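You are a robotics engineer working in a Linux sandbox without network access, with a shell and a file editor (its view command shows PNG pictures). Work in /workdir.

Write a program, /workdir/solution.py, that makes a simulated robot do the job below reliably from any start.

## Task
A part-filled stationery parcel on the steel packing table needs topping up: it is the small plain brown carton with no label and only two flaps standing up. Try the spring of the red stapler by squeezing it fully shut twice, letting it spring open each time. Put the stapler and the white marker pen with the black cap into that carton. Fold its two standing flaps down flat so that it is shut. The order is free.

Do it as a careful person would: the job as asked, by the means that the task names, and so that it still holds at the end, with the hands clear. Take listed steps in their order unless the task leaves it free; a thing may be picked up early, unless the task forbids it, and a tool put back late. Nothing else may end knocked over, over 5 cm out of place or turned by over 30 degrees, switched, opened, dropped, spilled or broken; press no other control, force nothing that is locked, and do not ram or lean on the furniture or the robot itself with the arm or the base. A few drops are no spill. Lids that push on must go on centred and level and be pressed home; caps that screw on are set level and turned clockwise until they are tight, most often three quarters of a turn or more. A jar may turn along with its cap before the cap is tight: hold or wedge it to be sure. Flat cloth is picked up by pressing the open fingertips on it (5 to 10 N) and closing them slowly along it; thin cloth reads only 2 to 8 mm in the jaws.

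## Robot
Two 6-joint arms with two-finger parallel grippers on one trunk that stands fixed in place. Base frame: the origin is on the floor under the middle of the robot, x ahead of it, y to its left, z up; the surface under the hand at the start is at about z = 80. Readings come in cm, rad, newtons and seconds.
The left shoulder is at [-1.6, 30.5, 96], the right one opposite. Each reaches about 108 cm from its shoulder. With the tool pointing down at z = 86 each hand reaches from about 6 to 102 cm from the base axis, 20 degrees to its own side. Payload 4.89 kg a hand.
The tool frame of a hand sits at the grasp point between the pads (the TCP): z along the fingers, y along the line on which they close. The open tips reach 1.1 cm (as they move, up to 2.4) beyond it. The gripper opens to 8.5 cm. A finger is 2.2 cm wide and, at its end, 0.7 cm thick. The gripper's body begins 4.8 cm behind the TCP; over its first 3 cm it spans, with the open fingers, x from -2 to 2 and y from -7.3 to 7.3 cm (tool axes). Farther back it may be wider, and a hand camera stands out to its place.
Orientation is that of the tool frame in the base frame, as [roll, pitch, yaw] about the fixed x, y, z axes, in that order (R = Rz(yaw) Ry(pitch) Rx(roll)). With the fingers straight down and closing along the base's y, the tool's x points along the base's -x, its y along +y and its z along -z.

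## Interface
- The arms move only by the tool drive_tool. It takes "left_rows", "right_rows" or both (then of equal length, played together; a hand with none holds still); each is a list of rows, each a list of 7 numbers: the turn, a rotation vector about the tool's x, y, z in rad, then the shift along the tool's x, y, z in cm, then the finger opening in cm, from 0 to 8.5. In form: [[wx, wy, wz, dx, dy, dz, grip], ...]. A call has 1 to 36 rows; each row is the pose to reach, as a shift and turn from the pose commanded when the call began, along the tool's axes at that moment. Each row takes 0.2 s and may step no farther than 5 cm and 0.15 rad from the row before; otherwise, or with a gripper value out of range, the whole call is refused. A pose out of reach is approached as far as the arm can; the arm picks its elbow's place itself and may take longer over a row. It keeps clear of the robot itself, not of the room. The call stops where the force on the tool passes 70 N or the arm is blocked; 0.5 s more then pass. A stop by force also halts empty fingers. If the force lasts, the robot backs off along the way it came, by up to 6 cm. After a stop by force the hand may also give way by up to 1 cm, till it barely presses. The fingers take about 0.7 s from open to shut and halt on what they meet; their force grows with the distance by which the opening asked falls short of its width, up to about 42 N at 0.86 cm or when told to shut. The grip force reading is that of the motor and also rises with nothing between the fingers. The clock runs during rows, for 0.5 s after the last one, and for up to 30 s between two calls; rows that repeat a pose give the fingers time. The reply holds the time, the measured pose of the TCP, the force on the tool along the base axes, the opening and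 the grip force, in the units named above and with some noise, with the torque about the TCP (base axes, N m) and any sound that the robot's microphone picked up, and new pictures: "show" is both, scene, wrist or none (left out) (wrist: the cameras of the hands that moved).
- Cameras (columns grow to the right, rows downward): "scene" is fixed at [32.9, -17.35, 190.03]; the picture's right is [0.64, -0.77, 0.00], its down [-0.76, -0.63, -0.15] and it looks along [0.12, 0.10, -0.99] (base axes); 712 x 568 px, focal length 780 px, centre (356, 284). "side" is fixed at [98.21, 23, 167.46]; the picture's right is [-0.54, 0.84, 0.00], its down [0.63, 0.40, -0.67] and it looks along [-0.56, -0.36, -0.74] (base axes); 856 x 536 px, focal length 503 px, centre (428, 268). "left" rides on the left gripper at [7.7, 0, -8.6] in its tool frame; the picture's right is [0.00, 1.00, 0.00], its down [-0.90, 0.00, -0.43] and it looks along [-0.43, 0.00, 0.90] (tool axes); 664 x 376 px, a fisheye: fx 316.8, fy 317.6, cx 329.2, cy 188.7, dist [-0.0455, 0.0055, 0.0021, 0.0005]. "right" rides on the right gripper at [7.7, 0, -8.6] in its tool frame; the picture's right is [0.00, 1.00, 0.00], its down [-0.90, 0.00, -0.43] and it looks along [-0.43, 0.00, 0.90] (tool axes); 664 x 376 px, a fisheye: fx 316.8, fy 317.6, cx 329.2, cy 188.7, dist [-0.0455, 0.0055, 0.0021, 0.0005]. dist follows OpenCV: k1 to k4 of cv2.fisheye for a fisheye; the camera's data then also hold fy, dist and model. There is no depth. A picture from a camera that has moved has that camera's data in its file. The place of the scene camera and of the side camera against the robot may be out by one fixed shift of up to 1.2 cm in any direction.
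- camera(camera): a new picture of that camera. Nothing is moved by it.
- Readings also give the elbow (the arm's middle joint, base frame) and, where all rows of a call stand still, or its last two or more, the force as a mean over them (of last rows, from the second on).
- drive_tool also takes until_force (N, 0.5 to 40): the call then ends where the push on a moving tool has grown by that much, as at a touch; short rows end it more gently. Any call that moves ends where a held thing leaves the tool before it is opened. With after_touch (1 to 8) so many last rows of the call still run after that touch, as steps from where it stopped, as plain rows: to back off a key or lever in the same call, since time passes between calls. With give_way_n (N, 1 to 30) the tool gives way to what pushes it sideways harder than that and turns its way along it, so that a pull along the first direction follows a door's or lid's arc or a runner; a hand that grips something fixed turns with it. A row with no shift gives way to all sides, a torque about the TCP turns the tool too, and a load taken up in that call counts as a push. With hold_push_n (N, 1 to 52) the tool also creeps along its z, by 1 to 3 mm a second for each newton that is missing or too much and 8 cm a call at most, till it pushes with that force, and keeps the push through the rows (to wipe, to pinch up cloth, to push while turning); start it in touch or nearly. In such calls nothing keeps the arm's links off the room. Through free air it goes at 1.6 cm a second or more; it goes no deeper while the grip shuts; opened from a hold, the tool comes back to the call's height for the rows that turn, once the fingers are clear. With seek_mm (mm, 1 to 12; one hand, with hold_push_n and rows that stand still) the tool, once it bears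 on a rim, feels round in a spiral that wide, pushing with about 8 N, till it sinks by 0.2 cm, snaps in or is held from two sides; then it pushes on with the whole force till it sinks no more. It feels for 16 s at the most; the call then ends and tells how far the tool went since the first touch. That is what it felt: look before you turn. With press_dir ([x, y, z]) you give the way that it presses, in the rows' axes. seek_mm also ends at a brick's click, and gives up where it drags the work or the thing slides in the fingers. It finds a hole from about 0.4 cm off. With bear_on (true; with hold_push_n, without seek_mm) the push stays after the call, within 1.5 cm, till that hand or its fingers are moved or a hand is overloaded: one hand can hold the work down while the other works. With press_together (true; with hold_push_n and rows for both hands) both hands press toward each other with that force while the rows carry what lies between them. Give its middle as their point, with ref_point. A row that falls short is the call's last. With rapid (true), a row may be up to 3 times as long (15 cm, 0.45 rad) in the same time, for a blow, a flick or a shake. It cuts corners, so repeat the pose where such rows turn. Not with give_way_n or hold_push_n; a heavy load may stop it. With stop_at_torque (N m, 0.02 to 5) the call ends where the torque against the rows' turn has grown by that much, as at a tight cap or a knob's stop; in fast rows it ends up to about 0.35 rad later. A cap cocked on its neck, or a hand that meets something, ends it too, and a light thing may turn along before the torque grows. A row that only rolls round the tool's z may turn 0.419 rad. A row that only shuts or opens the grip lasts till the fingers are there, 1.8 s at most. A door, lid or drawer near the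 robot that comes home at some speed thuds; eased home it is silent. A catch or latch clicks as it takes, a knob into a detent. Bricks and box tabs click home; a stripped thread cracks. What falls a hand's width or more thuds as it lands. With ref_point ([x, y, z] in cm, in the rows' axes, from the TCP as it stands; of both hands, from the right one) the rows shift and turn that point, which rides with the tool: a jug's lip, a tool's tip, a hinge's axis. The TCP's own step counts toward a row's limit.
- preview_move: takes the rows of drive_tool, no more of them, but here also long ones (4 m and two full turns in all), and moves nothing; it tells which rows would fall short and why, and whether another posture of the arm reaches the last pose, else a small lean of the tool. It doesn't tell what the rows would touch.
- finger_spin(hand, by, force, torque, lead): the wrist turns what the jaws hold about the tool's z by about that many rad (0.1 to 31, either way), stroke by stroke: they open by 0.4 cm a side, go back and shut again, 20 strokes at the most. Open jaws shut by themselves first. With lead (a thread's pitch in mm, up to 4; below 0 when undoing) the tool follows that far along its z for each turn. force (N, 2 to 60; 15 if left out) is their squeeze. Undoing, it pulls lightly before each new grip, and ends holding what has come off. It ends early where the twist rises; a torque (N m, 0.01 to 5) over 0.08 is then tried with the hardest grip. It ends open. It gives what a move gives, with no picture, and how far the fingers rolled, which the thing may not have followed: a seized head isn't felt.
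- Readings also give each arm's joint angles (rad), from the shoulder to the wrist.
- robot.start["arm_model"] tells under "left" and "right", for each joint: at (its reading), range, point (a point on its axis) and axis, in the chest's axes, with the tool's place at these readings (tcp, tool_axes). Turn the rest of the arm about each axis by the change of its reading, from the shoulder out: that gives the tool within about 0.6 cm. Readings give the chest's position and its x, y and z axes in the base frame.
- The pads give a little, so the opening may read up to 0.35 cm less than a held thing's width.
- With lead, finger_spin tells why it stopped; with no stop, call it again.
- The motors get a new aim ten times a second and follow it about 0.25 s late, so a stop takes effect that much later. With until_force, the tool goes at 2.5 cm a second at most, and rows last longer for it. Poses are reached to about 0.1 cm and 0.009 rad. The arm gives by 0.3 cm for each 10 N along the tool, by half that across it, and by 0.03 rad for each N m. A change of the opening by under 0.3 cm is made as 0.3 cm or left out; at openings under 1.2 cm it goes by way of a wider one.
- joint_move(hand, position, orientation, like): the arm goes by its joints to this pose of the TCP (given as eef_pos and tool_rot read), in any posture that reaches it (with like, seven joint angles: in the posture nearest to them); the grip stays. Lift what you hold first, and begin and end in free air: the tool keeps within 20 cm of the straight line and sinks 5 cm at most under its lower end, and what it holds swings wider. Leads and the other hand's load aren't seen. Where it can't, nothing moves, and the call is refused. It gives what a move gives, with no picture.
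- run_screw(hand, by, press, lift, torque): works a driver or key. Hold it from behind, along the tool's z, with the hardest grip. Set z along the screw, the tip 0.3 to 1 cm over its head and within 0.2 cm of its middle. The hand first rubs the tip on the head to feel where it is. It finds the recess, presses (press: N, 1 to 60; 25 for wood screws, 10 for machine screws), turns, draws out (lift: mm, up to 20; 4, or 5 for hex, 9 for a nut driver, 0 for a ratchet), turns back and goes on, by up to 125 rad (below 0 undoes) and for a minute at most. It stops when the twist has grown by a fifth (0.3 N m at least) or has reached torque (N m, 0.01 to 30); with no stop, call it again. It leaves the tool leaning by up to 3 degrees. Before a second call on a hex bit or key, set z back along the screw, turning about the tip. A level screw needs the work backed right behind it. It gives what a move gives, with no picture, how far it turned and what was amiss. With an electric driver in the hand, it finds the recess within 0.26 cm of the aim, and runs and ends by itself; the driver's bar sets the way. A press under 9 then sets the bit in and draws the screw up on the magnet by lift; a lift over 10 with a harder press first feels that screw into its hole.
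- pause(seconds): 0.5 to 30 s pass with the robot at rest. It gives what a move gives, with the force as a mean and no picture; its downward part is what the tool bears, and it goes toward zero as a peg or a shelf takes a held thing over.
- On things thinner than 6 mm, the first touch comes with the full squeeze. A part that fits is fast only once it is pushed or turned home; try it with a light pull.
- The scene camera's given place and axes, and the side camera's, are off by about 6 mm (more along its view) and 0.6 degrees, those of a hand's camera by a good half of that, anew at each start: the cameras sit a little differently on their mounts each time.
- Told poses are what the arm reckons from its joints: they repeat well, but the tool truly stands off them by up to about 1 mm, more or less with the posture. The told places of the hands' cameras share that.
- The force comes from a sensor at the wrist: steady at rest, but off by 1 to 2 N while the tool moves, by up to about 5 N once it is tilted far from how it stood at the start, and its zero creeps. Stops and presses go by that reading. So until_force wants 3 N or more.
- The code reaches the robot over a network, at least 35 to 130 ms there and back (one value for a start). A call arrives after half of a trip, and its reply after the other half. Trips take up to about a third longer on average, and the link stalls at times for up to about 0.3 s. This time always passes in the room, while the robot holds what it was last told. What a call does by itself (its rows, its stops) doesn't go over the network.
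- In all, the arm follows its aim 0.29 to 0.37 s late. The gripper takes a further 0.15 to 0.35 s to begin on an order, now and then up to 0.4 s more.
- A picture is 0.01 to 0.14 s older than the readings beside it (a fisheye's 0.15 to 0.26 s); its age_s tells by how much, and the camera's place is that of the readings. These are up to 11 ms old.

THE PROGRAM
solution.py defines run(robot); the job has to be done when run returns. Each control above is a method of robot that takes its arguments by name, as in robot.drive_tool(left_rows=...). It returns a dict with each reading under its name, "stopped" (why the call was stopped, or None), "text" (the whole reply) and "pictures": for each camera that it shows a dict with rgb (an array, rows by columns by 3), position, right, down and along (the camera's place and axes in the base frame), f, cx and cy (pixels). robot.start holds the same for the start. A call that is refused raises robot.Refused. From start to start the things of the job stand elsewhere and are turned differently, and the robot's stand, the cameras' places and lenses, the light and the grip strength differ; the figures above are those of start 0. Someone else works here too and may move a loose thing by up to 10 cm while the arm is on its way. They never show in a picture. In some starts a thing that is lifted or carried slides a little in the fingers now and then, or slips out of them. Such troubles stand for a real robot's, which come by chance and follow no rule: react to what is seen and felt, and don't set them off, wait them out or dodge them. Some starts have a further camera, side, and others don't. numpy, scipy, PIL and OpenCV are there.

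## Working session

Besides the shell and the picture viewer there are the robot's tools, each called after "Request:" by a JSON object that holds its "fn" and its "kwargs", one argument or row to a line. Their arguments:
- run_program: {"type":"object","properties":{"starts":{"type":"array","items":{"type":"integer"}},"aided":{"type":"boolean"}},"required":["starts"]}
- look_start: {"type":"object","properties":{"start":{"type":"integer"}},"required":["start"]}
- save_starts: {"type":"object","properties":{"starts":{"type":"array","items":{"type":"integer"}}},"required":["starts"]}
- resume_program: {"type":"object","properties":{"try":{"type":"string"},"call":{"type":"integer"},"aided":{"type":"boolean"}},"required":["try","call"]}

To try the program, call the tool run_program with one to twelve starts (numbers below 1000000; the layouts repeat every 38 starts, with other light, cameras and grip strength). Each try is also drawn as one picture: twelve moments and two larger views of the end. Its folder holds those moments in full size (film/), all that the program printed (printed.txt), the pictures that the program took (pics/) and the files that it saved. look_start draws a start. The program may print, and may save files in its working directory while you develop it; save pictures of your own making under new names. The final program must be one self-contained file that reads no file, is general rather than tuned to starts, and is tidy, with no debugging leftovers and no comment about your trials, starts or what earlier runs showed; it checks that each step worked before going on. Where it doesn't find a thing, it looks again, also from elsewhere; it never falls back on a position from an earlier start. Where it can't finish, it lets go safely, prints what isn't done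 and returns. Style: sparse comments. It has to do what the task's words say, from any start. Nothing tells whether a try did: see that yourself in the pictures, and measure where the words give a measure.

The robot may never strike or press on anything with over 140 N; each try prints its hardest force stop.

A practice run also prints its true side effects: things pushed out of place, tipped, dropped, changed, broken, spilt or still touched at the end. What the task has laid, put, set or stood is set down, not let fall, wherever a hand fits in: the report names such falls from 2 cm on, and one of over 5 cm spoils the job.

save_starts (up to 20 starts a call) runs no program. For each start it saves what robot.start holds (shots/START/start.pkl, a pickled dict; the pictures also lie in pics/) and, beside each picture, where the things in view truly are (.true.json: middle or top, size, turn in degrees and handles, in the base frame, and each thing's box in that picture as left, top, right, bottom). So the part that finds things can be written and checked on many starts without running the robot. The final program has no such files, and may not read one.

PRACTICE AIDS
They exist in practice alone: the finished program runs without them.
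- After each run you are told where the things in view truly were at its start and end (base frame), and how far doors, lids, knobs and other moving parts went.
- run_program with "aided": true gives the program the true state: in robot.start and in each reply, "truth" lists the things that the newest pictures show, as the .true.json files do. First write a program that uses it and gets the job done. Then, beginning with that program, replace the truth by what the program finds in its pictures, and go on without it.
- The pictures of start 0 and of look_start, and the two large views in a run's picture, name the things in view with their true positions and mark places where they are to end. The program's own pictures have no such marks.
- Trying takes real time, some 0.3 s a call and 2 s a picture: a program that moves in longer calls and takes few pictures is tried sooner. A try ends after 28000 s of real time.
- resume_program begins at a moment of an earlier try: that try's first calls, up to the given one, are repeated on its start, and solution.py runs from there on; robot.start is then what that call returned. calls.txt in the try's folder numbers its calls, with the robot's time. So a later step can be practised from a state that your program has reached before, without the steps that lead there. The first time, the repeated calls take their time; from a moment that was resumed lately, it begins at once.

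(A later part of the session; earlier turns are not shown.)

Request:
{"fn": "run_program", "kwargs": {
  "starts": [36,7,5,11,333,334],
  "aided": true
}}

```text
start 36: the program ran to its end; ended at 787 s after 249 calls; force stops 0; side effects: none; picture: runs/029_start36/film.png
truly, at the start (base frame, cm): stapler arm middle [45.8, -10.7, 84.1], turned to -0.0 degrees (shut 0.0, open 9.0); stapler middle [45.8, -10.6, 81.6], turned -87.0 degrees; plain parcel carton top [50.7, -37.5, 80.6], turned -86.0 degrees; marker pen middle [54.5, -9.3, 80.9], turned -92.0 degrees; plain parcel carton front flap middle [41.2, -38.2, 104.8], turned to 1.7 degrees (shut 90.0, open -10.0); plain parcel carton back flap middle [60.0, -36.8, 104.8], turned to 3.4 degrees (shut 90.0, open -10.0); plain parcel carton right flap middle [51.3, -46.0, 95.6], turned to 168.0 degrees (shut 90.0, open -10.0); long parcel carton left flap middle [48.2, -76.0, 104.9], turned to 1.4 degrees (shut 90.0, open -10.0); plain parcel carton left flap middle [50.0, -29.0, 95.6], turned to 168.0 degrees (shut 90.0, open -10.0); long parcel carton front flap middle [37.8, -85.6, 104.7], turned to -10.0 degrees (shut 90.0, open -10.0); long parcel carton back flap middle [59.7, -83.8, 104.8], turned to -7.0 degrees (shut 90.0, open -10.0); plain parcel carton middle [50.7, -37.5, 90.1], turned -86.0 degrees; custard puff case front flap middle [80.2, -68.7, 109.4], turned to 99.0 degrees (shut 90.0, open -10.0)
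truly, at the end (base frame, cm): stapler arm middle [46.2, -38.7, 88.4], turned to -0.0 degrees (shut 0.0, open 9.0); stapler middle [48.2, -37.0, 88.3], turned -52.0 degrees; plain parcel carton top [51.0, -38.8, 80.6], turned -85.0 degrees; marker pen middle [53.8, -38.6, 86.5], turned -155.0 degrees; plain parcel carton front flap middle [46.2, -39.2, 99.9], turned to 90.3 degrees (shut 90.0, open -10.0); plain parcel carton back flap middle [55.7, -38.3, 99.9], turned to 90.1 degrees (shut 90.0, open -10.0); long parcel carton left flap middle [48.2, -76.0, 104.9], turned to 1.4 degrees (shut 90.0, open -10.0); long parcel carton front flap middle [37.8, -85.6, 104.7], turned to -10.0 degrees (shut 90.0, open -10.0); plain parcel carton right flap middle [51.7, -47.5, 95.5], turned to 170.0 degrees (shut 90.0, open -10.0); long parcel carton back flap middle [59.7, -83.8, 104.8], turned to -7.0 degrees (shut 90.0, open -10.0); long parcel carton right flap middle [49.6, -93.5, 104.9], turned to 0.0 degrees (shut 90.0, open -10.0)
truly, parts that move: stapler arm turns from 0 (shut) to 9 (open) degrees: -0 at the start, -0 to 9 on the way, -0 at the end; plain parcel carton front flap turns from 90 (shut) to -10 (open) degrees: 1.7 at the start, 1.7 to 90.3 on the way, 90.3 at the end; plain parcel carton back flap turns from 90 (shut) to -10 (open) degrees: 3.4 at the start, 3.4 to 90.2 on the way, 90.1 at the end; plain parcel carton right flap turns from 90 (shut) to -10 (open) degrees: 168 at the start, 168 to 170 on the way, 170 at the end; long parcel carton left flap turns from 90 (shut) to -10 (open) degrees: 1.4 at the start, 1.4 to 1.4 on the way, 1.4 at the end; plain parcel carton left flap turns from 90 (shut) to -10 (open) degrees: 168 at the start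, 168 to 168.2 on the way, 168.2 at the end; long parcel carton front flap turns from 90 (shut) to -10 (open) degrees: -10 at the start, -10 to -10 on the way, -10 at the end; long parcel carton back flap turns from 90 (shut) to -10 (open) degrees: -7 at the start, -7 to -7 on the way, -7 at the end
Done.

start 7: the program ran to its end; ended at 271 s after 89 calls; force stops 0; side effects: none; picture: runs/029_start7/film.png
truly, at the start (base frame, cm): stapler arm middle [52.1, -5.5, 84.1], turned to -0.0 degrees (shut 0.0, open 9.0); stapler middle [52.0, -5.4, 81.6], turned -38.0 degrees; plain parcel carton top [55.7, -34.5, 80.6], turned -86.0 degrees; marker pen middle [64.1, -0.2, 80.9], turned 111.0 degrees; plain parcel carton front flap middle [46.2, -35.2, 104.8], turned to 1.7 degrees (shut 90.0, open -10.0); plain parcel carton back flap middle [65.0, -33.8, 104.8], turned to 3.4 degrees (shut 90.0, open -10.0); long parcel carton left flap middle [53.2, -73.0, 104.9], turned to 1.4 degrees (shut 90.0, open -10.0); plain parcel carton right flap middle [56.3, -43.0, 95.6], turned to 168.0 degrees (shut 90.0, open -10.0); long parcel carton front flap middle [42.8, -82.6, 104.7], turned to -10.0 degrees (shut 90.0, open -10.0); plain parcel carton left flap middle [55.0, -26.0, 95.6], turned to 168.0 degrees (shut 90.0, open -10.0); long parcel carton back flap middle [64.7, -80.8, 104.8], turned to -7.0 degrees (shut 90.0, open -10.0); long parcel carton right flap middle [54.6, -90.5, 104.9], turned to 0.0 degrees (shut 90.0, open -10.0)
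truly, at the end (base frame, cm): stapler arm middle [53.9, -34.8, 89.7], turned to -0.0 degrees (shut 0.0, open 9.0); stapler middle [54.0, -34.8, 87.2], turned -139.0 degrees; plain parcel carton top [55.7, -34.5, 80.6], turned -86.0 degrees; marker pen middle [58.2, -36.2, 86.5], turned 44.0 degrees; plain parcel carton front flap middle [51.0, -34.9, 99.9], turned to 90.1 degrees (shut 90.0, open -10.0); plain parcel carton back flap middle [60.4, -34.1, 99.9], turned to 90.0 degrees (shut 90.0, open -10.0); long parcel carton left flap middle [53.2, -73.0, 104.9], turned to 1.4 degrees (shut 90.0, open -10.0); long parcel carton front flap middle [42.8, -82.6, 104.7], turned to -10.0 degrees (shut 90.0, open -10.0); plain parcel carton right flap middle [56.4, -43.1, 95.6], turned to 168.1 degrees (shut 90.0, open -10.0); long parcel carton right flap middle [54.6, -90.5, 104.9], turned to 0.0 degrees (shut 90.0, open -10.0); long parcel carton back flap middle [64.7, -80.8, 104.8], turned to -7.0 degrees (shut 90.0, open -10.0)
truly, parts that move: stapler arm turns from 0 (shut) to 9 (open) degrees: -0 at the start, -0 to 9 on the way, -0 at the end; plain parcel carton front flap turns from 90 (shut) to -10 (open) degrees: 1.7 at the start, 1.7 to 90.1 on the way, 90.1 at the end; plain parcel carton back flap turns from 90 (shut) to -10 (open) degrees: 3.4 at the start, 3.4 to 90.1 on the way, 90 at the end; long parcel carton left flap turns from 90 (shut) to -10 (open) degrees: 1.4 at the start, 1.4 to 1.4 on the way, 1.4 at the end; plain parcel carton right flap turns from 90 (shut) to -10 (open) degrees: 168 at the start, 168 to 168.1 on the way, 168.1 at the end; long parcel carton front flap turns from 90 (shut) to -10 (open) degrees: -10 at the start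, -10 to -10 on the way, -10 at the end; plain parcel carton left flap turns from 90 (shut) to -10 (open) degrees: 168 at the start, 168 to 168.1 on the way, 168.1 at the end; long parcel carton back flap turns from 90 (shut) to -10 (open) degrees: -7 at the start, -7 to -7 on the way, -7 at the end
Done.

start 5: the program ran to its end; ended at 285 s after 92 calls; force stops 0; side effects: none; picture: runs/029_start5/film.png
truly, at the start (base frame, cm): stapler arm middle [51.1, 12.5, 84.1], turned to -0.0 degrees (shut 0.0, open 9.0); stapler middle [51.0, 12.5, 81.6], turned -20.0 degrees; plain parcel carton top [50.7, -14.6, 80.6], turned -86.0 degrees; marker pen middle [67.5, 15.3, 80.9], turned 99.0 degrees; plain parcel carton front flap middle [41.2, -15.3, 104.8], turned to 1.7 degrees (shut 90.0, open -10.0); plain parcel carton back flap middle [60.0, -13.9, 104.8], turned to 3.4 degrees (shut 90.0, open -10.0); long parcel carton left flap middle [48.2, -53.1, 104.9], turned to 1.4 degrees (shut 90.0, open -10.0); plain parcel carton right flap middle [51.4, -23.1, 95.6], turned to 168.0 degrees (shut 90.0, open -10.0); plain parcel carton left flap middle [50.0, -6.1, 95.6], turned to 168.0 degrees (shut 90.0, open -10.0); long parcel carton back flap middle [59.7, -60.9, 104.8], turned to -7.0 degrees (shut 90.0, open -10.0); long parcel carton front flap middle [37.8, -62.7, 104.7], turned to -10.0 degrees (shut 90.0, open -10.0); plain parcel carton middle [50.7, -14.6, 90.1], turned -86.0 degrees
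truly, at the end (base frame, cm): stapler arm middle [52.5, -15.2, 89.7], turned to -0.0 degrees (shut 0.0, open 9.0); stapler middle [52.4, -15.3, 87.2], turned 41.0 degrees; marker pen middle [49.0, -12.8, 86.5], turned -137.0 degrees; plain parcel carton front flap middle [46.0, -15.0, 99.9], turned to 90.1 degrees (shut 90.0, open -10.0); plain parcel carton back flap middle [55.4, -14.2, 99.9], turned to 90.0 degrees (shut 90.0, open -10.0); long parcel carton front flap middle [37.8, -62.7, 104.7], turned to -10.0 degrees (shut 90.0, open -10.0); long parcel carton left flap middle [48.2, -53.1, 104.9], turned to 1.4 degrees (shut 90.0, open -10.0); long parcel carton right flap middle [49.6, -70.6, 104.9], turned to 0.0 degrees (shut 90.0, open -10.0); long parcel carton back flap middle [59.7, -60.9, 104.8], turned to -7.0 degrees (shut 90.0, open -10.0); long parcel carton middle [48.9, -61.8, 90.1], turned -85.0 degrees
truly, parts that move: stapler arm turns from 0 (shut) to 9 (open) degrees: -0 at the start, -0 to 9 on the way, -0 at the end; plain parcel carton front flap turns from 90 (shut) to -10 (open) degrees: 1.7 at the start, 1.7 to 90.2 on the way, 90.1 at the end; plain parcel carton back flap turns from 90 (shut) to -10 (open) degrees: 3.4 at the start, 3.4 to 90.1 on the way, 90 at the end; long parcel carton left flap turns from 90 (shut) to -10 (open) degrees: 1.4 at the start, 1.4 to 1.4 on the way, 1.4 at the end; plain parcel carton right flap turns from 90 (shut) to -10 (open) degrees: 168 at the start, 168 to 168.1 on the way, 168.1 at the end; plain parcel carton left flap turns from 90 (shut) to -10 (open) degrees: 168 at the start, 168 to 168.1 on the way, 168.1 at the end; long parcel carton back flap turns from 90 (shut) to -10 (open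) degrees: -7 at the start, -7 to -7 on the way, -7 at the end; long parcel carton front flap turns from 90 (shut) to -10 (open) degrees: -10 at the start, -10 to -10 on the way, -10 at the end
Done.

start 11: the program ran to its end; ended at 284 s after 92 calls; force stops 0; side effects: none; picture: runs/029_start11/film.png
truly, at the start (base frame, cm): stapler arm middle [60.8, 22.1, 84.1], turned to -0.0 degrees (shut 0.0, open 9.0); stapler middle [60.8, 22.0, 81.6], turned 110.0 degrees; plain parcel carton top [50.7, -0.4, 80.6], turned -86.0 degrees; marker pen middle [66.8, 38.5, 80.9], turned -143.0 degrees; plain parcel carton front flap middle [41.2, -1.1, 104.8], turned to 1.7 degrees (shut 90.0, open -10.0); plain parcel carton back flap middle [60.0, 0.3, 104.8], turned to 3.4 degrees (shut 90.0, open -10.0); plain parcel carton right flap middle [51.4, -8.9, 95.6], turned to 168.0 degrees (shut 90.0, open -10.0); plain parcel carton left flap middle [50.0, 8.1, 95.6], turned to 168.0 degrees (shut 90.0, open -10.0); long parcel carton left flap middle [48.2, -38.9, 104.9], turned to 1.4 degrees (shut 90.0, open -10.0); plain parcel carton middle [50.7, -0.4, 90.1], turned -86.0 degrees; brown tape roll middle [50.7, -0.4, 83.1], turned -90.0 degrees; long parcel carton front flap middle [37.8, -48.5, 104.7], turned to -10.0 degrees (shut 90.0, open -10.0)
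truly, at the end (base frame, cm): stapler arm middle [52.3, -0.9, 89.7], turned to -0.0 degrees (shut 0.0, open 9.0); stapler middle [52.2, -1.0, 87.2], turned 41.0 degrees; marker pen middle [48.0, 0.7, 86.5], turned 46.0 degrees; plain parcel carton front flap middle [46.0, -0.8, 99.9], turned to 90.1 degrees (shut 90.0, open -10.0); plain parcel carton back flap middle [55.4, -0.1, 99.9], turned to 90.0 degrees (shut 90.0, open -10.0); long parcel carton front flap middle [37.8, -48.5, 104.7], turned to -10.0 degrees (shut 90.0, open -10.0); long parcel carton right flap middle [49.6, -56.4, 104.9], turned to 0.0 degrees (shut 90.0, open -10.0); long parcel carton left flap middle [48.2, -38.9, 104.9], turned to 1.4 degrees (shut 90.0, open -10.0); long parcel carton back flap middle [59.7, -46.7, 104.8], turned to -7.0 degrees (shut 90.0, open -10.0); long parcel carton middle [48.9, -47.6, 90.1], turned -85.0 degrees
truly, parts that move: stapler arm turns from 0 (shut) to 9 (open) degrees: -0 at the start, -0 to 9 on the way, -0 at the end; plain parcel carton front flap turns from 90 (shut) to -10 (open) degrees: 1.7 at the start, 1.7 to 90.1 on the way, 90.1 at the end; plain parcel carton back flap turns from 90 (shut) to -10 (open) degrees: 3.4 at the start, 3.4 to 90.1 on the way, 90 at the end; plain parcel carton right flap turns from 90 (shut) to -10 (open) degrees: 168 at the start, 168 to 168.1 on the way, 168.1 at the end; plain parcel carton left flap turns from 90 (shut) to -10 (open) degrees: 168 at the start, 168 to 168.1 on the way, 168.1 at the end; long parcel carton left flap turns from 90 (shut) to -10 (open) degrees: 1.4 at the start, 1.4 to 1.4 on the way, 1.4 at the end; long parcel carton front flap turns from 90 (shut) to -10 (open) degrees: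 -10 at the start, -10 to -10 on the way, -10 at the end; long parcel carton right flap turns from 90 (shut) to -10 (open) degrees: 0 at the start, 0 to 0 on the way, 0 at the end
Done.

start 333: the program ran to its end; ended at 271 s after 90 calls; force stops 0; side effects: none; picture: runs/029_start333/film.png
truly, at the start (base frame, cm): stapler arm middle [38.6, 4.2, 84.1], turned to -0.0 degrees (shut 0.0, open 9.0); stapler middle [38.6, 4.1, 81.6], turned 92.0 degrees; marker pen middle [47.8, -13.8, 80.9], turned 153.0 degrees; plain parcel carton front flap middle [41.2, -36.0, 104.8], turned to 1.7 degrees (shut 90.0, open -10.0); plain parcel carton back flap middle [60.0, -34.6, 104.8], turned to 3.4 degrees (shut 90.0, open -10.0); plain parcel carton right flap middle [51.3, -43.8, 95.6], turned to 168.0 degrees (shut 90.0, open -10.0); plain parcel carton left flap middle [50.0, -26.8, 95.6], turned to 168.0 degrees (shut 90.0, open -10.0); long parcel carton left flap middle [48.2, -73.7, 104.9], turned to 1.4 degrees (shut 90.0, open -10.0)
truly, at the end (base frame, cm): stapler arm middle [50.7, -34.1, 89.7], turned to -0.0 degrees (shut 0.0, open 9.0); stapler middle [50.6, -34.0, 87.2], turned -28.0 degrees; marker pen middle [49.1, -37.2, 86.5], turned 151.0 degrees; plain parcel carton front flap middle [46.0, -35.7, 99.9], turned to 90.2 degrees (shut 90.0, open -10.0); plain parcel carton back flap middle [55.4, -34.9, 99.9], turned to 90.0 degrees (shut 90.0, open -10.0); long parcel carton left flap middle [48.2, -73.7, 104.9], turned to 1.4 degrees (shut 90.0, open -10.0); long parcel carton front flap middle [37.8, -83.3, 104.7], turned to -10.0 degrees (shut 90.0, open -10.0); plain parcel carton right flap middle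 [51.4, -43.9, 95.6], turned to 168.1 degrees (shut 90.0, open -10.0); long parcel carton back flap middle [59.7, -81.5, 104.8], turned to -7.0 degrees (shut 90.0, open -10.0); long parcel carton right flap middle [49.6, -91.2, 104.9], turned to 0.0 degrees (shut 90.0, open -10.0)
truly, parts that move: stapler arm turns from 0 (shut) to 9 (open) degrees: -0 at the start, -0 to 9 on the way, -0 at the end; plain parcel carton front flap turns from 90 (shut) to -10 (open) degrees: 1.7 at the start, 1.7 to 90.2 on the way, 90.2 at the end; plain parcel carton back flap turns from 90 (shut) to -10 (open) degrees: 3.4 at the start, 3.4 to 90.1 on the way, 90 at the end; plain parcel carton right flap turns from 90 (shut) to -10 (open) degrees: 168 at the start, 168 to 168.1 on the way, 168.1 at the end; plain parcel carton left flap turns from 90 (shut) to -10 (open) degrees: 168 at the start, 168 to 168.1 on the way, 168.1 at the end; long parcel carton left flap turns from 90 (shut) to -10 (open) degrees: 1.4 at the start, 1.4 to 1.4 on the way, 1.4 at the end; long parcel carton front flap turns from 90 (shut) to -10 (open) degrees: -10 at the start, -10 to -10 on the way, -10 at the end; long parcel carton back flap turns from 90 (shut) to -10 (open) degrees: -7 at the start, -7 to -7 on the way, -7 at the end
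Done.

start 334: the program ran to its end; ended at 330 s after 109 calls; force stops 0; side effects: none; picture: runs/029_start334/film.png
truly, at the start (base frame, cm): stapler arm middle [49.5, 28.8, 84.1], turned to -0.0 degrees (shut 0.0, open 9.0); stapler middle [49.6, 28.7, 81.6], turned 134.0 degrees; plain parcel carton top [53.3, -17.9, 80.6], turned -86.0 degrees; marker pen middle [72.5, 25.4, 80.9], turned 43.0 degrees; plain parcel carton front flap middle [43.8, -18.6, 104.8], turned to 1.7 degrees (shut 90.0, open -10.0); plain parcel carton back flap middle [62.6, -17.2, 104.8], turned to 3.4 degrees (shut 90.0, open -10.0); plain parcel carton right flap middle [54.0, -26.4, 95.6], turned to 168.0 degrees (shut 90.0, open -10.0); long parcel carton left flap middle [50.8, -56.4, 104.9], turned to 1.4 degrees (shut 90.0, open -10.0); plain parcel carton left flap middle [52.6, -9.4, 95.6], turned to 168.0 degrees (shut 90.0, open -10.0); rice cracker case front flap middle [78.0, -0.6, 106.8], turned to 97.2 degrees (shut 90.0, open -10.0); plain parcel carton middle [53.3, -17.9, 90.1], turned -86.0 degrees; long parcel carton front flap middle [40.4, -66.0, 104.7], turned to -10.0 degrees (shut 90.0, open -10.0); long parcel carton back flap middle [62.3, -64.2, 104.8], turned to -7.0 degrees (shut 90.0, open -10.0); brown tape roll middle [53.3, -17.9, 83.1], turned -90.0 degrees
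truly, at the end (base frame, cm): stapler arm middle [54.6, -18.4, 89.7], turned to -0.0 degrees (shut 0.0, open 9.0); stapler middle [54.5, -18.5, 87.2], turned 44.0 degrees; marker pen middle [51.2, -15.8, 86.6], turned -139.0 degrees; plain parcel carton front flap middle [48.6, -18.3, 99.9], turned to 90.1 degrees (shut 90.0, open -10.0); plain parcel carton back flap middle [58.0, -17.5, 99.9], turned to 90.0 degrees (shut 90.0, open -10.0); long parcel carton front flap middle [40.4, -66.0, 104.7], turned to -10.0 degrees (shut 90.0, open -10.0); long parcel carton left flap middle [50.8, -56.4, 104.9], turned to 1.4 degrees (shut 90.0, open -10.0); long parcel carton right flap middle [52.2, -73.9, 104.9], turned to 0.0 degrees (shut 90.0, open -10.0); long parcel carton back flap middle [62.3, -64.2, 104.8], turned to -7.0 degrees (shut 90.0, open -10.0); long parcel carton middle [51.5, -65.1, 90.1], turned -85.0 degrees
truly, parts that move: stapler arm turns from 0 (shut) to 9 (open) degrees: -0 at the start, -0 to 9 on the way, -0 at the end; plain parcel carton front flap turns from 90 (shut) to -10 (open) degrees: 1.7 at the start, 1.7 to 90.1 on the way, 90.1 at the end; plain parcel carton back flap turns from 90 (shut) to -10 (open) degrees: 3.4 at the start, 3.4 to 90.1 on the way, 90 at the end; plain parcel carton right flap turns from 90 (shut) to -10 (open) degrees: 168 at the start, 168 to 168.1 on the way, 168.1 at the end; long parcel carton left flap turns from 90 (shut) to -10 (open) degrees: 1.4 at the start, 1.4 to 1.4 on the way, 1.4 at the end; plain parcel carton left flap turns from 90 (shut) to -10 (open) degrees: 168 at the start, 168 to 168.1 on the way, 168.1 at the end; rice cracker case front flap turns from 90 (shut) to -10 (open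) degrees: 97.2 at the start, 97.2 to 97.2 on the way, 97.2 at the end; long parcel carton front flap turns from 90 (shut) to -10 (open) degrees: -10 at the start, -10 to -10 on the way, -10 at the end
Done.
```

```bash
cd /workdir; for s in 7 5 11 333 334; do echo "== $s"; grep -E "gap .* F |meet|! t|squeeze" runs/029_start$s/out.txt | grep -v "> squeeze\|< meet" | cut -c1-190; done; echo == 36;  sed -n '/> pack stapler/,$p' runs/029_start36/out.txt | grep -E "gap .* F |meet|! t|squeeze|truth|put_back|lost|plan_grasp|stow|= False|< find" | grep -v "> squeeze\|< meet"| cut -c1-200 | head -120
```

```text
== 7
  > meet right t=141
   plan_meeting right = ((([56.03 -5.69 85.67]) ([52.56  3.47 95.64]) ([51.09 -4.13 87.83])) 1.24)
    ! t=164 left [50.83, -4.37, 88.36] [-0.4, 5.8, 0.6] 4.45 ['heard: thud']
      gap 4.45 F [-0.2  5.3  1. ] other 3.53 now 9.0 pivot [-6.04  0.09  2.22] handle [3.88 0.05 5.34]
      gap 5.47 F [ 1.8  3.1 -1.4] other 3.53 now 5.3 pivot [-6.08  0.03  2.19] handle [3.86 0.09 5.4 ]
   < squeeze True
    ! t=174 left [50.88, -4.26, 88.31] [-0.6, 2.9, 2.0] 4.45 ['heard: thud']
      gap 4.45 F [-0.2  4.7  1.7] other 3.53 now 9.0 pivot [-6.07  0.05  2.21] handle [3.85 0.1  5.27]
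      gap 5.43 F [ 2.9  2.7 -1.4] other 3.53 now 4.8 pivot [-6.1   0.12  2.27] handle [3.9  0.03 5.31]
   < squeeze True
  ! t=210 right [53.86, -34.91, 90.81] [0.5, -1.2, -0.5] 3.53 ['stopped in row 14 (right hand): the force on the tool changed by as much as was asked; the']
  ! t=236 right [59.52, -34.26, 102.47] [0.1, -0.3, 0.6] 0.0 ['stopped in row 12 (right hand): the force on the tool changed by as much as was asked; the']
  ! t=252 right [51.9, -34.78, 102.47] [0.5, -0.1, 0.4] 0.0 ['heard: thud', 'stopped in row 12 (right hand): the force on the tool changed by as much as was asked; the']
== 5
  > meet left t=145
   plan_meeting left = ((([52.78 12.63 94.96]) ([ 51.68   6.93 108.56]) ([48.99 10.54 98.53])) 2.99)
    ! t=167 right [48.59, 10.84, 98.97] [1.0, -3.5, 0.2] 4.52 ['heard: thud']
      gap 4.49 F [ 1.4 -4.2  1.2] other 3.54 now 9.0 pivot [-5.77 -0.03  2.25] handle [ 4.07 -0.02  5.42]
      gap 5.44 F [ 2.6 -2.2 -2.1] other 3.54 now 5.2 pivot [-5.83  0.01  2.26] handle [4.15 0.05 5.39]
   < squeeze True
    ! t=177 right [48.63, 10.79, 98.99] [-0.1, -3.7, 1.4] 4.49 ['heard: thud']
      gap 4.49 F [-0.6 -3.3  0.6] other 3.54 now 9.0 pivot [-5.85 -0.03  2.35] handle [ 4.11 -0.02  5.34]
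      gap 5.44 F [ 2.7 -1.7 -2. ] other 3.54 now 4.6 pivot [-5.83 -0.07  2.34] handle [4.11 0.03 5.39]
   < squeeze True
  ! t=246 right [54.63, -14.37, 102.42] [0.6, 0.3, -0.4] 0.0 ['heard: thud', 'stopped in row 13 (right hand): the force on the tool changed by as much as was asked; the']
  ! t=263 right [47.05, -14.93, 102.41] [0.1, -0.4, 0.2] 0.0 ['stopped in row 13 (right hand): the force on the tool changed by as much as was asked; the']
== 11
  > meet left t=142
   plan_meeting left = ((([58.03 16.26 99.36]) ([ 51.27  12.19 113.35]) ([ 56.45  16.63 104.73])) 2.66)
    ! t=165 right [56.55, 17.14, 105.19] [-0.9, -3.3, 0.1] 4.56 ['heard: thud']
      gap 4.56 F [-0.7 -3.3  0.2] other 3.53 now 9.0 pivot [-5.7   0.01  2.39] handle [ 4.28 -0.    5.42]
      gap 5.51 F [ 0.3 -3.5 -3.3] other 3.53 now 4.6 pivot [-5.69  0.05  2.38] handle [4.26 0.01 5.46]
   < squeeze True
    ! t=176 right [56.57, 17.08, 105.16] [-1.9, -3.5, 2.9] 4.56 ['heard: thud']
      gap 4.56 F [-1.8 -3.7  2.6] other 3.53 now 9.0 pivot [-5.7   0.02  2.44] handle [4.24 0.03 5.35]
      gap 5.51 F [ 0.9 -3.9 -2.4] other 3.53 now 3.5 pivot [-5.71  0.    2.44] handle [ 4.2  -0.02  5.4 ]
   < squeeze True
  ! t=236 left [54.63, 0.01, 102.36] [-0.4, 0.3, 2.1] 0.0 ['heard: thud', 'stopped in row 12 (left hand): the force on the tool changed by as much as was asked; the ']
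  ! t=261 right [46.94, -0.55, 102.42] [-0.2, 0.3, 1.1] 0.0 ['stopped in row 12 (right hand): the force on the tool changed by as much as was asked; the']
== 333
  > meet right t=143
   plan_meeting right = ((([41.91 -4.22 84.55]) ([42.63  5.02 95.61]) ([38.31 -1.54 87.91])) 2.77)
    ! t=168 left [38.06, -1.73, 88.38] [1.7, 4.1, 3.3] 4.48 ['heard: thud']
      gap 4.48 F [1.7 4.2 2.7] other 3.55 now 9.0 pivot [-5.97 -0.13  2.36] handle [ 3.93 -0.01  5.35]
      gap 5.43 F [ 3.2  1.9 -1.6] other 3.55 now 5.0 pivot [-5.99 -0.14  2.33] handle [3.92 0.01 5.44]
   < squeeze True
    ! t=178 left [38.11, -1.67, 88.43] [0.5, 5.4, 4.5] 4.45 ['heard: thud']
      gap 4.45 F [0.3 4.5 4.2] other 3.55 now 9.0 pivot [-6.04 -0.1   2.41] handle [ 3.95 -0.01  5.38]
      gap 5.4 F [ 2.5  2.4 -0.7] other 3.55 now 4.4 pivot [-6.02 -0.04  2.37] handle [4.01 0.   5.37]
   < squeeze True
  ! t=211 right [49.77, -33.54, 91.16] [0.2, -0.6, -0.8] 3.51 ['stopped in row 14 (right hand): the force on the tool changed by as much as was asked; the']
  ! t=236 right [54.49, -35.06, 102.37] [-0.1, 0.5, -0.1] 0.0 ['stopped in row 13 (right hand): the force on the tool changed by as much as was asked; the']
  ! t=253 right [46.86, -35.64, 102.36] [-0.4, 0.2, 0.1] 0.0 ['heard: thud', 'stopped in row 12 (right hand): the force on the tool changed by as much as was asked; the']
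== 334
  ! t=95 left [48.26, 2.46, 111.76] [0.2, 2.2, 0.2] 0.0 ['heard: thud', 'stopped in row 6 (left hand): the held thing left the tool; the commanded pose is now the ']
  > meet right t=197
   plan_meeting right = ((([55.18 20.44 92.11]) ([ 59.74  24.25 105.6 ]) ([55.5  18.39 97.31])) 2.50)
    ! t=221 left [55.09, 18.37, 97.87] [8.9, 5.0, 1.8] 4.48 ['heard: thud']
      gap 4.48 F [8.7 4.  3. ] other 3.51 now 9.0 pivot [-5.71  0.03  2.37] handle [4.26 0.03 5.39]
      gap 5.51 F [7.2 4.1 0. ] other 3.51 now 5.5 pivot [-5.72  0.01  2.41] handle [4.31 0.01 5.36]
   < squeeze True
    ! t=231 left [55.18, 18.39, 97.86] [7.5, 2.7, 2.9] 4.48 ['heard: thud']
      gap 4.48 F [6.9 4.1 3.3] other 3.51 now 9.0 pivot [-5.76  0.01  2.52] handle [ 4.24 -0.02  5.35]
      gap 5.48 F [ 6.9  3.  -0.4] other 3.51 now 5.0 pivot [-5.72 -0.02  2.55] handle [ 4.29 -0.05  5.36]
   < squeeze True
  ! t=291 right [56.91, -17.68, 102.46] [-0.7, 0.0, 0.8] 0.0 ['heard: thud', 'stopped in row 12 (right hand): the force on the tool changed by as much as was asked; the']
  ! t=308 right [49.34, -18.26, 102.44] [-0.2, -0.2, 1.0] 0.0 ['heard: thud', 'stopped in row 12 (right hand): the force on the tool changed by as much as was asked; the']
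== 36
 plan_grasp stapler = (right ([-0.38  0.    4.71]) ([-0.38  0.    4.71]) [ 0.59 -0.81  0.46 -1.  ])
  > meet right t=136
   plan_meeting right = ((([ 48.33 -10.54  87.92]) ([ 48.32  -4.25 100.5 ]) ([ 48.79 -12.45  93.18])) 1.29)
   ! t=144 right [44.46, -12.46, 90.03] [-0.8, 1.0, 0.7] 0.0 ['stopped in row 20 (right hand): the held thing left the tool; the commanded pose is now th']
   travel right ([ 44.51 -12.62  89.76]) = False
  > lost right t=144
     # truth stapler [45.8, -10.6, 81.6] -87.0 -> [51.9, -5.8, 81.6] -173.0 0
    < find True
  < lost None
 plan_grasp stapler = (right ([-0.29  0.    4.76]) ([-0.29  0.    4.76]) [ 0.75 -1.39  0.66  0.79])
  > meet right t=192
   plan_meeting right = ((([ 51.32 -11.    91.01]) ([ 49.7   -2.62 102.77]) ([47.22 -8.19 93.61])) 2.36)
   ! t=199 right [47.24, -9.41, 99.17] [-0.7, 0.4, -0.1] 0.0 ['heard: thud', 'stopped in row 13 (right hand): the held thing left the tool; the commanded pose is now th']
   travel right ([ 47.99 -13.55  93.26]) = False
  > lost right t=199
     # truth stapler [51.9, -5.8, 81.6] -173.0 -> [54.0, -6.0, 81.9] 128.0 91
    < find True
  < lost None
 plan_grasp stapler = (right ([0.37 0.   3.1 ]) ([0.37 0.   3.1 ]) [ 2.29 -0.39  0.16  0.49])
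   ! t=256 right [55.28, -6.16, 83.36] [-1.6, -1.1, 6.0] 4.72 ['heard: thud']
     gap 4.72 F [-1.3 -0.8  5.5] other 8.48 
     gap 4.91 F [-0.7 -0.1  0.5] other 8.48 
  < squeeze True
  ! t=266 right [55.31, -6.16, 83.52] [-1.4, -1.1, 5.4] 4.72 ['heard: thud']
    gap 4.72 F [-1.3 -1.2  5.4] other 8.48 
 > stow right [ 2.29 -0.39  0.16  0.49] t=270
  # truth stapler [54.0, -6.0, 81.9] 128.0 -> [51.5, -38.3, 103.9] -43.0 91
  ! t=289 right [50.12, -38.2, 91.05] [0.7, 0.8, -0.3] 4.72 ['stopped in row 5 (right hand): the force on the tool changed by as much as was asked; the ']
  straight right [ 50.14 -38.1   88.75] = False
  ! t=303 right [50.33, -38.0, 91.46] [0.8, 0.3, 0.4] 4.72 ['stopped in row 16 (right hand): the force on the tool changed by as much as was asked; the']
  straight right [ 50.28 -37.93  91.2 ] = False
  # truth stapler [51.7, -38.3, 103.8] -44.0 -> [51.5, -38.6, 103.8] -43.0 90
  ! t=317 right [50.04, -38.3, 91.48] [1.2, 0.6, -1.9] 4.72 ['stopped in row 16 (right hand): the force on the tool changed by as much as was asked; the']
  straight right [ 49.99 -38.25  91.2 ] = False
  ! t=331 right [50.19, -38.12, 91.48] [1.2, 0.2, -0.3] 4.72 ['stopped in row 16 (right hand): the force on the tool changed by as much as was asked; the']
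  straight right [ 50.14 -38.07  91.2 ] = False
  > put_back right t=334
   ! t=348 right [44.73, -10.21, 85.2] [0.2, -0.3, -1.8] 4.68 ['stopped in row 21 (right hand): the force on the tool changed by as much as was asked; the']
   straight right [ 44.71 -10.19  83.2 ] = False
  < put_back ([44.77 -9.84 82.1 ])
  # truth stapler [51.6, -38.4, 103.8] -44.0 -> [43.8, -9.5, 81.9] 81.0 91
   < find True
 < stow None
 plan_grasp stapler = (left ([1.67 0.   3.15]) ([1.67 0.   3.15]) [ 1.9  -0.66 -0.51 -0.24])
  ! t=415 left [44.28, -11.5, 83.47] [0.3, -1.2, 4.3] 4.72 ['heard: thud']
    gap 4.72 F [ 0.3 -1.1  4.5] other 8.53 
 > stow left [ 1.9  -0.66 -0.51 -0.24] t=419
  # truth stapler [43.8, -9.5, 81.9] 81.0 -> [52.2, -38.2, 103.3] -65.0 92
  ! t=434 left [50.68, -36.36, 93.05] [0.5, 1.2, -2.3] 4.68 ['stopped in row 15 (left hand): the force on the tool changed by as much as was asked; the ']
  straight left [ 50.69 -36.33  91.25] = False
  # truth stapler [52.2, -38.2, 103.3] -65.0 -> [48.9, -38.7, 103.4] -102.0 89
  # truth marker pen [52.9, -39.2, 86.5] -135.0 -> [52.4, -38.7, 86.5] -145.0 18
  ! t=448 left [48.84, -36.02, 92.81] [0.5, 1.0, -3.7] 4.68 ['stopped in row 15 (left hand): the force on the tool changed by as much as was asked; the ']
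  straight left [ 48.83 -36.05  91.25] = False
  # truth marker pen [52.4, -38.7, 86.5] -145.0 -> [53.4, -37.7, 86.5] -157.0 18
  ! t=462 left [49.09, -36.11, 92.78] [0.1, 1.3, -2.6] 4.68 ['stopped in row 15 (left hand): the force on the tool changed by as much as was asked; the ']
  straight left [ 49.05 -36.02  91.25] = False
  # truth stapler [49.2, -38.7, 103.4] -101.0 -> [52.4, -38.4, 103.4] -65.0 89
  ! t=477 left [50.71, -36.33, 92.87] [0.4, 1.1, -2.0] 4.68 ['stopped in row 15 (left hand): the force on the tool changed by as much as was asked; the ']
  straight left [ 50.69 -36.35  91.25] = False
  > put_back left t=480
   ! t=491 left [43.61, -10.4, 87.43] [0.0, -0.1, -1.9] 4.68 ['stopped in row 16 (left hand): the force on the tool changed by as much as was asked; the ']
   straight left [ 43.67 -10.28  83.25] = False
  < put_back ([45.17 -9.76 84.29])
  # truth stapler [52.4, -38.4, 103.4] -65.0 -> [43.9, -9.5, 81.9] 23.0 91
   < find True
 < stow None
 plan_grasp stapler = (left ([1.5  0.   3.15]) ([1.5  0.   3.15]) [ 1.88 -0.57 -0.31 -0.58])
  ! t=570 left [42.51, -10.96, 83.47] [1.6, -1.9, 3.9] 4.72 ['heard: thud']
    gap 4.72 F [ 1.2 -2.3  4.2] other 8.53 
 > stow left [ 1.88 -0.57 -0.31 -0.58] t=574
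  # truth stapler [43.9, -9.5, 81.9] 23.0 -> [52.2, -38.5, 104.0] -67.0 90
  ! t=588 left [50.75, -36.63, 92.74] [0.9, 0.9, -1.2] 4.72 ['stopped in row 16 (left hand): the force on the tool changed by as much as was asked; the ']
  straight left [ 50.76 -36.79  91.25] = False
  # truth stapler [52.2, -38.5, 104.0] -67.0 -> [52.7, -38.4, 104.1] -66.0 90
  # truth marker pen [53.6, -37.8, 86.5] -157.0 -> [53.7, -38.2, 86.5] -157.0 18
  # truth brown tape roll [50.8, -37.8, 83.1] -90.0 -> [50.9, -38.2, 83.1] -90.0 0
  ! t=602 left [51.08, -36.71, 92.75] [0.7, 1.9, -1.7] 4.72 ['stopped in row 16 (left hand): the force on the tool changed by as much as was asked; the ']
  straight left [ 51.15 -36.77  91.25] = False
  ! t=616 left [51.1, -36.65, 92.5] [-0.2, 0.6, -2.8] 4.68 ['stopped in row 16 (left hand): the force on the tool changed by as much as was asked; the ']
  straight left [ 51.04 -36.78  91.25] = False
  ! t=630 left [50.89, -36.83, 91.81] [1.0, -0.3, -1.4] 4.68 ['stopped in row 16 (left hand): the force on the tool changed by as much as was asked; the ']
  straight left [ 50.86 -36.79  91.25] = False
  > put_back left t=633
   ! t=645 left [43.46, -10.84, 86.55] [-0.1, -0.1, -1.7] 4.68 ['stopped in row 18 (left hand): the force on the tool changed by as much as was asked; the ']
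   straight left [ 43.42 -10.87  83.25] = False
  < put_back ([ 44.81 -10.19  83.41])
  # truth stapler [52.5, -38.7, 103.8] -67.0 -> [43.5, -9.3, 81.9] 21.0 91
   < find True
 < stow None
 plan_grasp stapler = (right ([-0.12  0.    3.03]) ([-0.12  0.    3.03]) [2.14 1.5  1.   0.24])
  ! t=708 right [43.71, -10.12, 83.29] [0.2, -1.3, 5.8] 4.76 ['heard: thud']
    gap 4.76 F [ 0.6 -1.3  5.5] other 8.53 
 > stow right [2.14 1.5  1.   0.24] t=711
  # truth stapler [43.5, -9.3, 81.9] 21.0 -> [49.0, -38.8, 104.2] -50.0 92
  ! t=728 right [48.22, -39.1, 90.62] [1.7, 0.6, -2.3] 4.76 ['stopped in row 6 (right hand): the force on the tool changed by as much as was asked; the ']
  straight right [ 48.22 -39.08  88.68] = False
   # truth stapler [49.0, -38.8, 104.2] -50.0 -> [48.2, -37.1, 88.3] -52.0 88
 < stow None
  ! t=752 right [55.06, -38.62, 102.39] [0.7, 0.0, 0.8] 0.0 ['stopped in row 13 (right hand): the force on the tool changed by as much as was asked; the']
  straight right [ 54.99 -38.58 101.9 ] = False
  ! t=769 right [47.38, -39.28, 102.35] [0.4, 0.0, 0.8] 0.0 ['heard: thud', 'stopped in row 13 (right hand): the force on the tool changed by as much as was asked; the']
  straight right [ 47.35 -39.26 101.9 ] = False
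```

```bash
cd /workdir; for f in $(grep -lE "truth stapler .* (8[5-9]|9[0-9]|1[5-8][0-9])$" runs/0[0-2]*/out.txt | grep -v 02[89]_); do echo "== $f"; sed -n '/> pack stapler/,/< pack/p' $f | grep -E "truth stapler|plan_grasp|! t|straight .*False|put_back" | cut -c1-130 | tail -9; done 2>&1 | head -90; ls runs/029_start36/pics/*.png | sed -n 20,45p | tr '\n' ' '
```

```text
== runs/011_start1/out.txt
 plan_grasp stapler = (left ([1.13 0.   4.93]) ([1.13 0.   4.93]) [ 0.54  0.27 -0.69 -0.05])
  ! t=238 left [49.72, 3.37, 107.37] [0.0, 0.8, 0.0] 4.0 ['heard: thud, thud']
     # truth stapler [46.7, 23.6, 81.6] -119.0 -> [49.3, 9.4, 81.6] -129.0 0
 plan_grasp stapler = (left ([0.61 0.   4.87]) ([0.61 0.   4.87]) [ 0.57  0.39 -0.69 -0.13])
  ! t=285 left [50.23, -4.01, 110.25] [-0.2, 0.7, 0.4] 4.0 ['heard: thud, thud']
     # truth stapler [49.3, 9.4, 81.6] -129.0 -> [50.5, 2.6, 81.6] -125.0 0
 plan_grasp stapler = (left ([0.54 0.   4.86]) ([0.54 0.   4.86]) [ 0.57  0.39 -0.69 -0.07])
  ! t=349 left [51.0, -15.69, 108.43] [0.0, 1.1, 0.4] 4.0 ['heard: thud']
     # truth stapler [50.5, 2.6, 81.6] -125.0 -> [63.1, 0.2, 81.9] 99.0 91
== runs/012_start23/out.txt
 plan_grasp stapler = (right ([-0.06  0.    4.8 ]) ([-0.06  0.    4.8 ]) [-2.56 -0.13  0.31 -0.78])
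     # truth stapler [44.8, 10.1, 81.6] 141.0 -> [44.6, 8.8, 81.9] 137.0 91
 plan_grasp stapler = (right ([-0.03  0.    3.15]) ([-0.03  0.    3.15]) [-2.67  0.8   0.2  -0.37])
  ! t=252 right [45.12, 9.35, 83.52] [2.3, 1.0, 5.5] 4.79 ['heard: thud']
  # truth stapler [44.6, 8.8, 81.9] 137.0 -> [62.6, -18.0, 104.2] 33.0 92
  ! t=272 right [62.97, -18.8, 89.16] [0.0, 0.2, -0.3] 4.79 ['stopped in row 14 (right hand): the force on the tool changed by as 
  straight right [ 62.92 -18.8   88.8 ] = False
   # truth stapler [62.6, -18.0, 104.2] 33.0 -> [62.3, -17.7, 87.5] 28.0 91
== runs/012_start37/out.txt
 plan_grasp stapler = (left ([-0.8   0.    3.15]) ([-0.8   0.    3.15]) [-0.65 -0.03  0.08 -0.08])
 plan_grasp stapler = (left ([-1.06  0.    3.15]) ([-1.06  0.    3.15]) [-0.64 -0.1   0.04 -0.54])
 plan_grasp stapler = (left ([-0.83  0.    3.15]) ([-0.83  0.    3.15]) [-0.64 -0.13  0.06 -0.71])
 plan_grasp stapler = (left ([-1.07  0.    3.15]) ([-1.07  0.    3.15]) [-0.63 -0.04  0.05 -0.68])
 plan_grasp stapler = (left ([-1.01  0.    3.15]) ([-1.01  0.    3.15]) [-0.65  0.07  0.1  -0.35])
 plan_grasp stapler = (left ([-0.98  0.    3.15]) ([-0.98  0.    3.15]) [-0.64 -0.07  0.08 -1.  ])
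 plan_grasp stapler = (left ([-0.86  0.    3.15]) ([-0.86  0.    3.15]) [-0.64 -0.17  0.05 -0.58])
 plan_grasp stapler = (left ([-0.7   0.    3.15]) ([-0.7   0.    3.15]) [-0.62 -0.36  0.04 -0.37])
 plan_grasp stapler = (left ([-0.83  0.    3.15]) ([-0.83  0.    3.15]) [-0.64 -0.14  0.06  0.55])
== runs/012_start4/out.txt
  # truth stapler [45.3, -3.7, 81.6] 118.0 -> [46.5, -7.0, 81.6] 114.0 0
 plan_grasp stapler = (right ([-0.15  0.    4.78]) ([-0.15  0.    4.78]) [ 2.47  0.95 -0.7   0.94])
     # truth stapler [46.5, -7.0, 81.6] 114.0 -> [55.6, 0.0, 81.9] 147.0 91
 plan_grasp stapler = (right ([-1.36  0.    3.17]) ([-1.36  0.    3.17]) [ 2.31  1.49  1.   -0.87])
  ! t=401 right [53.72, -0.11, 83.39] [0.2, 0.1, 3.0] 4.84 ['heard: thud']
  # truth stapler [55.6, 0.0, 81.9] 147.0 -> [47.8, -37.8, 104.2] -46.0 91
  ! t=424 right [49.32, -38.39, 90.73] [-0.7, 0.9, -1.3] 4.84 ['stopped in row 6 (right hand): the force on the tool changed by as
  straight right [ 49.31 -38.37  88.82] = False
   # truth stapler [47.8, -37.8, 104.2] -46.0 -> [47.6, -37.9, 87.9] -44.0 66
== runs/013_start11/out.txt
 plan_grasp stapler = (left ([1.41 0.   4.96]) ([1.41 0.   4.96]) [2.41 1.22 0.7  0.17])
  ! t=459 left [51.5, 13.27, 117.04] [-0.6, 0.9, 0.0] 4.07 ['heard: thud']
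     # truth stapler [60.8, 22.1, 81.6] 110.0 -> [51.9, 27.7, 84.0] -91.0 169
== runs/014_start30/out.txt
 plan_grasp stapler = (right ([1.9  0.   5.03]) ([1.9  0.   5.03]) [-2.52  0.69 -0.64  0.25])
  ! t=207 right [46.91, 9.75, 106.36] [0.0, -0.2, 0.0] 0.0 ['heard: thud', 'stopped in row 10 (right hand): the held thing left th
     # truth stapler [49.6, 28.7, 81.6] 134.0 -> [30.0, 20.4, 81.9] -5.0 91
 plan_grasp stapler = (left ([-0.99  0.    3.2 ]) ([-0.99  0.    3.2 ]) [-2.6  -1.5   0.29  1.  ])
  ! t=246 left [31.26, 21.57, 83.4] [-1.0, 0.6, 6.5] 4.88 ['heard: thud']
  # truth stapler [30.0, 20.4, 81.9] -5.0 -> [55.1, -18.0, 104.1] 34.0 91
  ! t=265 left [55.52, -16.95, 90.69] [0.1, 0.0, -1.4] 4.76 ['stopped in row 7 (left hand): the force on the tool changed by as mu
  straight left [ 55.52 -16.91  88.85] = False
   # truth stapler [55.1, -18.0, 104.1] 34.0 -> [55.2, -18.3, 88.6] 38.0 114
== runs/018_start11/out.txt
 plan_grasp stapler = (left ([0.9 0.  4.9]) ([0.9 0.  4.9]) [-0.81 -1.29 -0.63 -0.04])
 plan_grasp stapler = (left ([-0.2   0.    4.78]) ([-0.2   0.    4.78]) [2.34 1.25 0.72 1.  ])
  # truth stapler [51.9, 27.7, 84.0] -91.0 -> [48.1, 0.1, 106.6] -43.0 171
   # truth stapler [48.1, 0.1, 106.6] -43.0 -> [48.6, 0.4, 89.5] -44.0 167
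runs/029_start36/pics/070_side.png runs/029_start36/pics/072_right.png runs/029_start36/pics/076_right.png runs/029_start36/pics/079_right.png runs/029_start36/pics/081_right.png runs/029_start36/pics/091_scene.png runs/029_start36/pics/092_side.png runs/029_start36/pics/094_right.png runs/029_start36/pics/098_right.png runs/029_start36/pics/102_right.png runs/029_start36/pics/104_right.png runs/029_start36/pics/118_right.png runs/029_start36/pics/124_right.png runs/029_start36/pics/129_right.png runs/029_start36/pics/134_right.png runs/029_start36/pics/145_right.png runs/029_start36/pics/148_right.png runs/029_start36/pics/150_scene.png runs/029_start36/pics/151_side.png runs/029_start36/pics/153_right.png runs/029_start36/pics/156_right.png runs/029_start36/pics/162_left.png runs/029_start36/pics/164_left.png runs/029_start36/pics/172_left.png runs/029_start36/pics/177_left.png runs/029_start36/pics/181_left.png 
```

```bash
cd /workdir; cat dev/late.py; head -5 runs/018_start11/calls.txt; grep -n "t=459\|t=46[0-9]" runs/013_start11/out.txt | cut -c1-150; grep -E " (45[6-9]|46[0-9])\.[0-9] s" runs/013_start11/calls.txt; tail -25 runs/018_start11/solution.py | cut -c1-200; head -8 runs/018_start11/out.txt | cut -c1-150
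```

```text
# DEV: begin with the stapler's packing
def _work(s):
    s.fixed = ["scene"]; s.errors["scene"] = np.zeros(3); s.locate(Carton); s.find_inside(Pen); s.kinds[Stapler.name] += FALLEN; s.pack(Stapler); s.shut_carton(); s.todo = []
Job.work = _work
1 3.4 s drive_tool
2 8.5 s drive_tool
3 8.7 s camera
4 8.9 s camera
5 13.9 s drive_tool
328:  ! t=459 left [51.5, 13.27, 117.04] [-0.6, 0.9, 0.0] 4.07 ['heard: thud']
331:  > lost left t=462
332:   > trace stapler ([ 52.43  15.21 112.36]) t=462
333:    > find_inside stapler t=462
168 459.0 s drive_tool
169 461.5 s drive_tool
170 465.9 s drive_tool
    def drive_tool(s, **k):
        r = s.last = s.r.drive_tool(**k); h = 'left' if 'left_rows' in k else 'right'
        ex = [l for l in r['text'].splitlines() if not l.startswith(('t:', 'left_', 'right_', 'chest', 'left joints', 'right joints'))]
        if ex or r['stopped']: log('! t=%.0f' % r['t'], h, r[h + '_eef_pos'], r[h + '_contact_force'], r[h + '_finger_gap'], [e[:90] for e in ex])
        return r
    def camera(s, camera):
        r = s.r.camera(camera=camera); s.see(r)
        p = dict(r['pictures'][camera]); p['rgb'] = cv2.imencode('.png', p['rgb'])[1]; p['truth'] = dict(s.T); p['cam'] = camera; p['tag'] = str(len(_log))
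        p['read'] = {k: v for k, v in s.last.items() if k not in ('pictures', 'truth', 'text', 'arm_model')}
        log('pic', len(_log), camera, p['read'].get(camera + '_eef_pos', '')); _log.append(p); return r
_init = Job.__init__
def _init2(s, robot): _job[0] = s; _init(s, robot)
Job.__init__ = _init2
_run = run
def run(robot):
    try: _run(Rec(robot))
    finally:
        j = _job[0]
        if j.carton: log('END carton', row_of(j.carton.pose), j.carton.roll, {k: v for k, v in j.errors.items() if v.any()}, 'cpu %.0f' % time.process_time())
        pickle.dump(_log, open('log.pkl', 'wb'))

# DEV: begin with the stapler's packing
def _work(s):
    s.fixed = ["scene"]; s.errors["scene"] = np.zeros(3); s.locate(Carton); s.find_inside(Pen); s.kinds[Stapler.name] += FALLEN; s.pack(Stapler); s.shut_carton(); s.todo = []
Job.work = _work
> find carton t=471
 pic 0 scene 
 > confirm carton [49.76 -0.78  0.06] t=477
  pic 1 right [50.37, -1.58, 127.1]
  pic 2 right [49.27, 0.06, 126.98]
  fit_carton [49.76 -0.78  0.06] 7 1.57 = ([50.97  0.04  0.08] 0.95 0.49)
  fit_carton [49.76 -0.78  0.06] 7 1.57 = ([50.57 -0.59  0.08] 1.04 0.53)
  merge right () ([50.97  0.04  0.08] [50.57 -0.59  0.08]) = [50.77 -0.27  0.08]
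```

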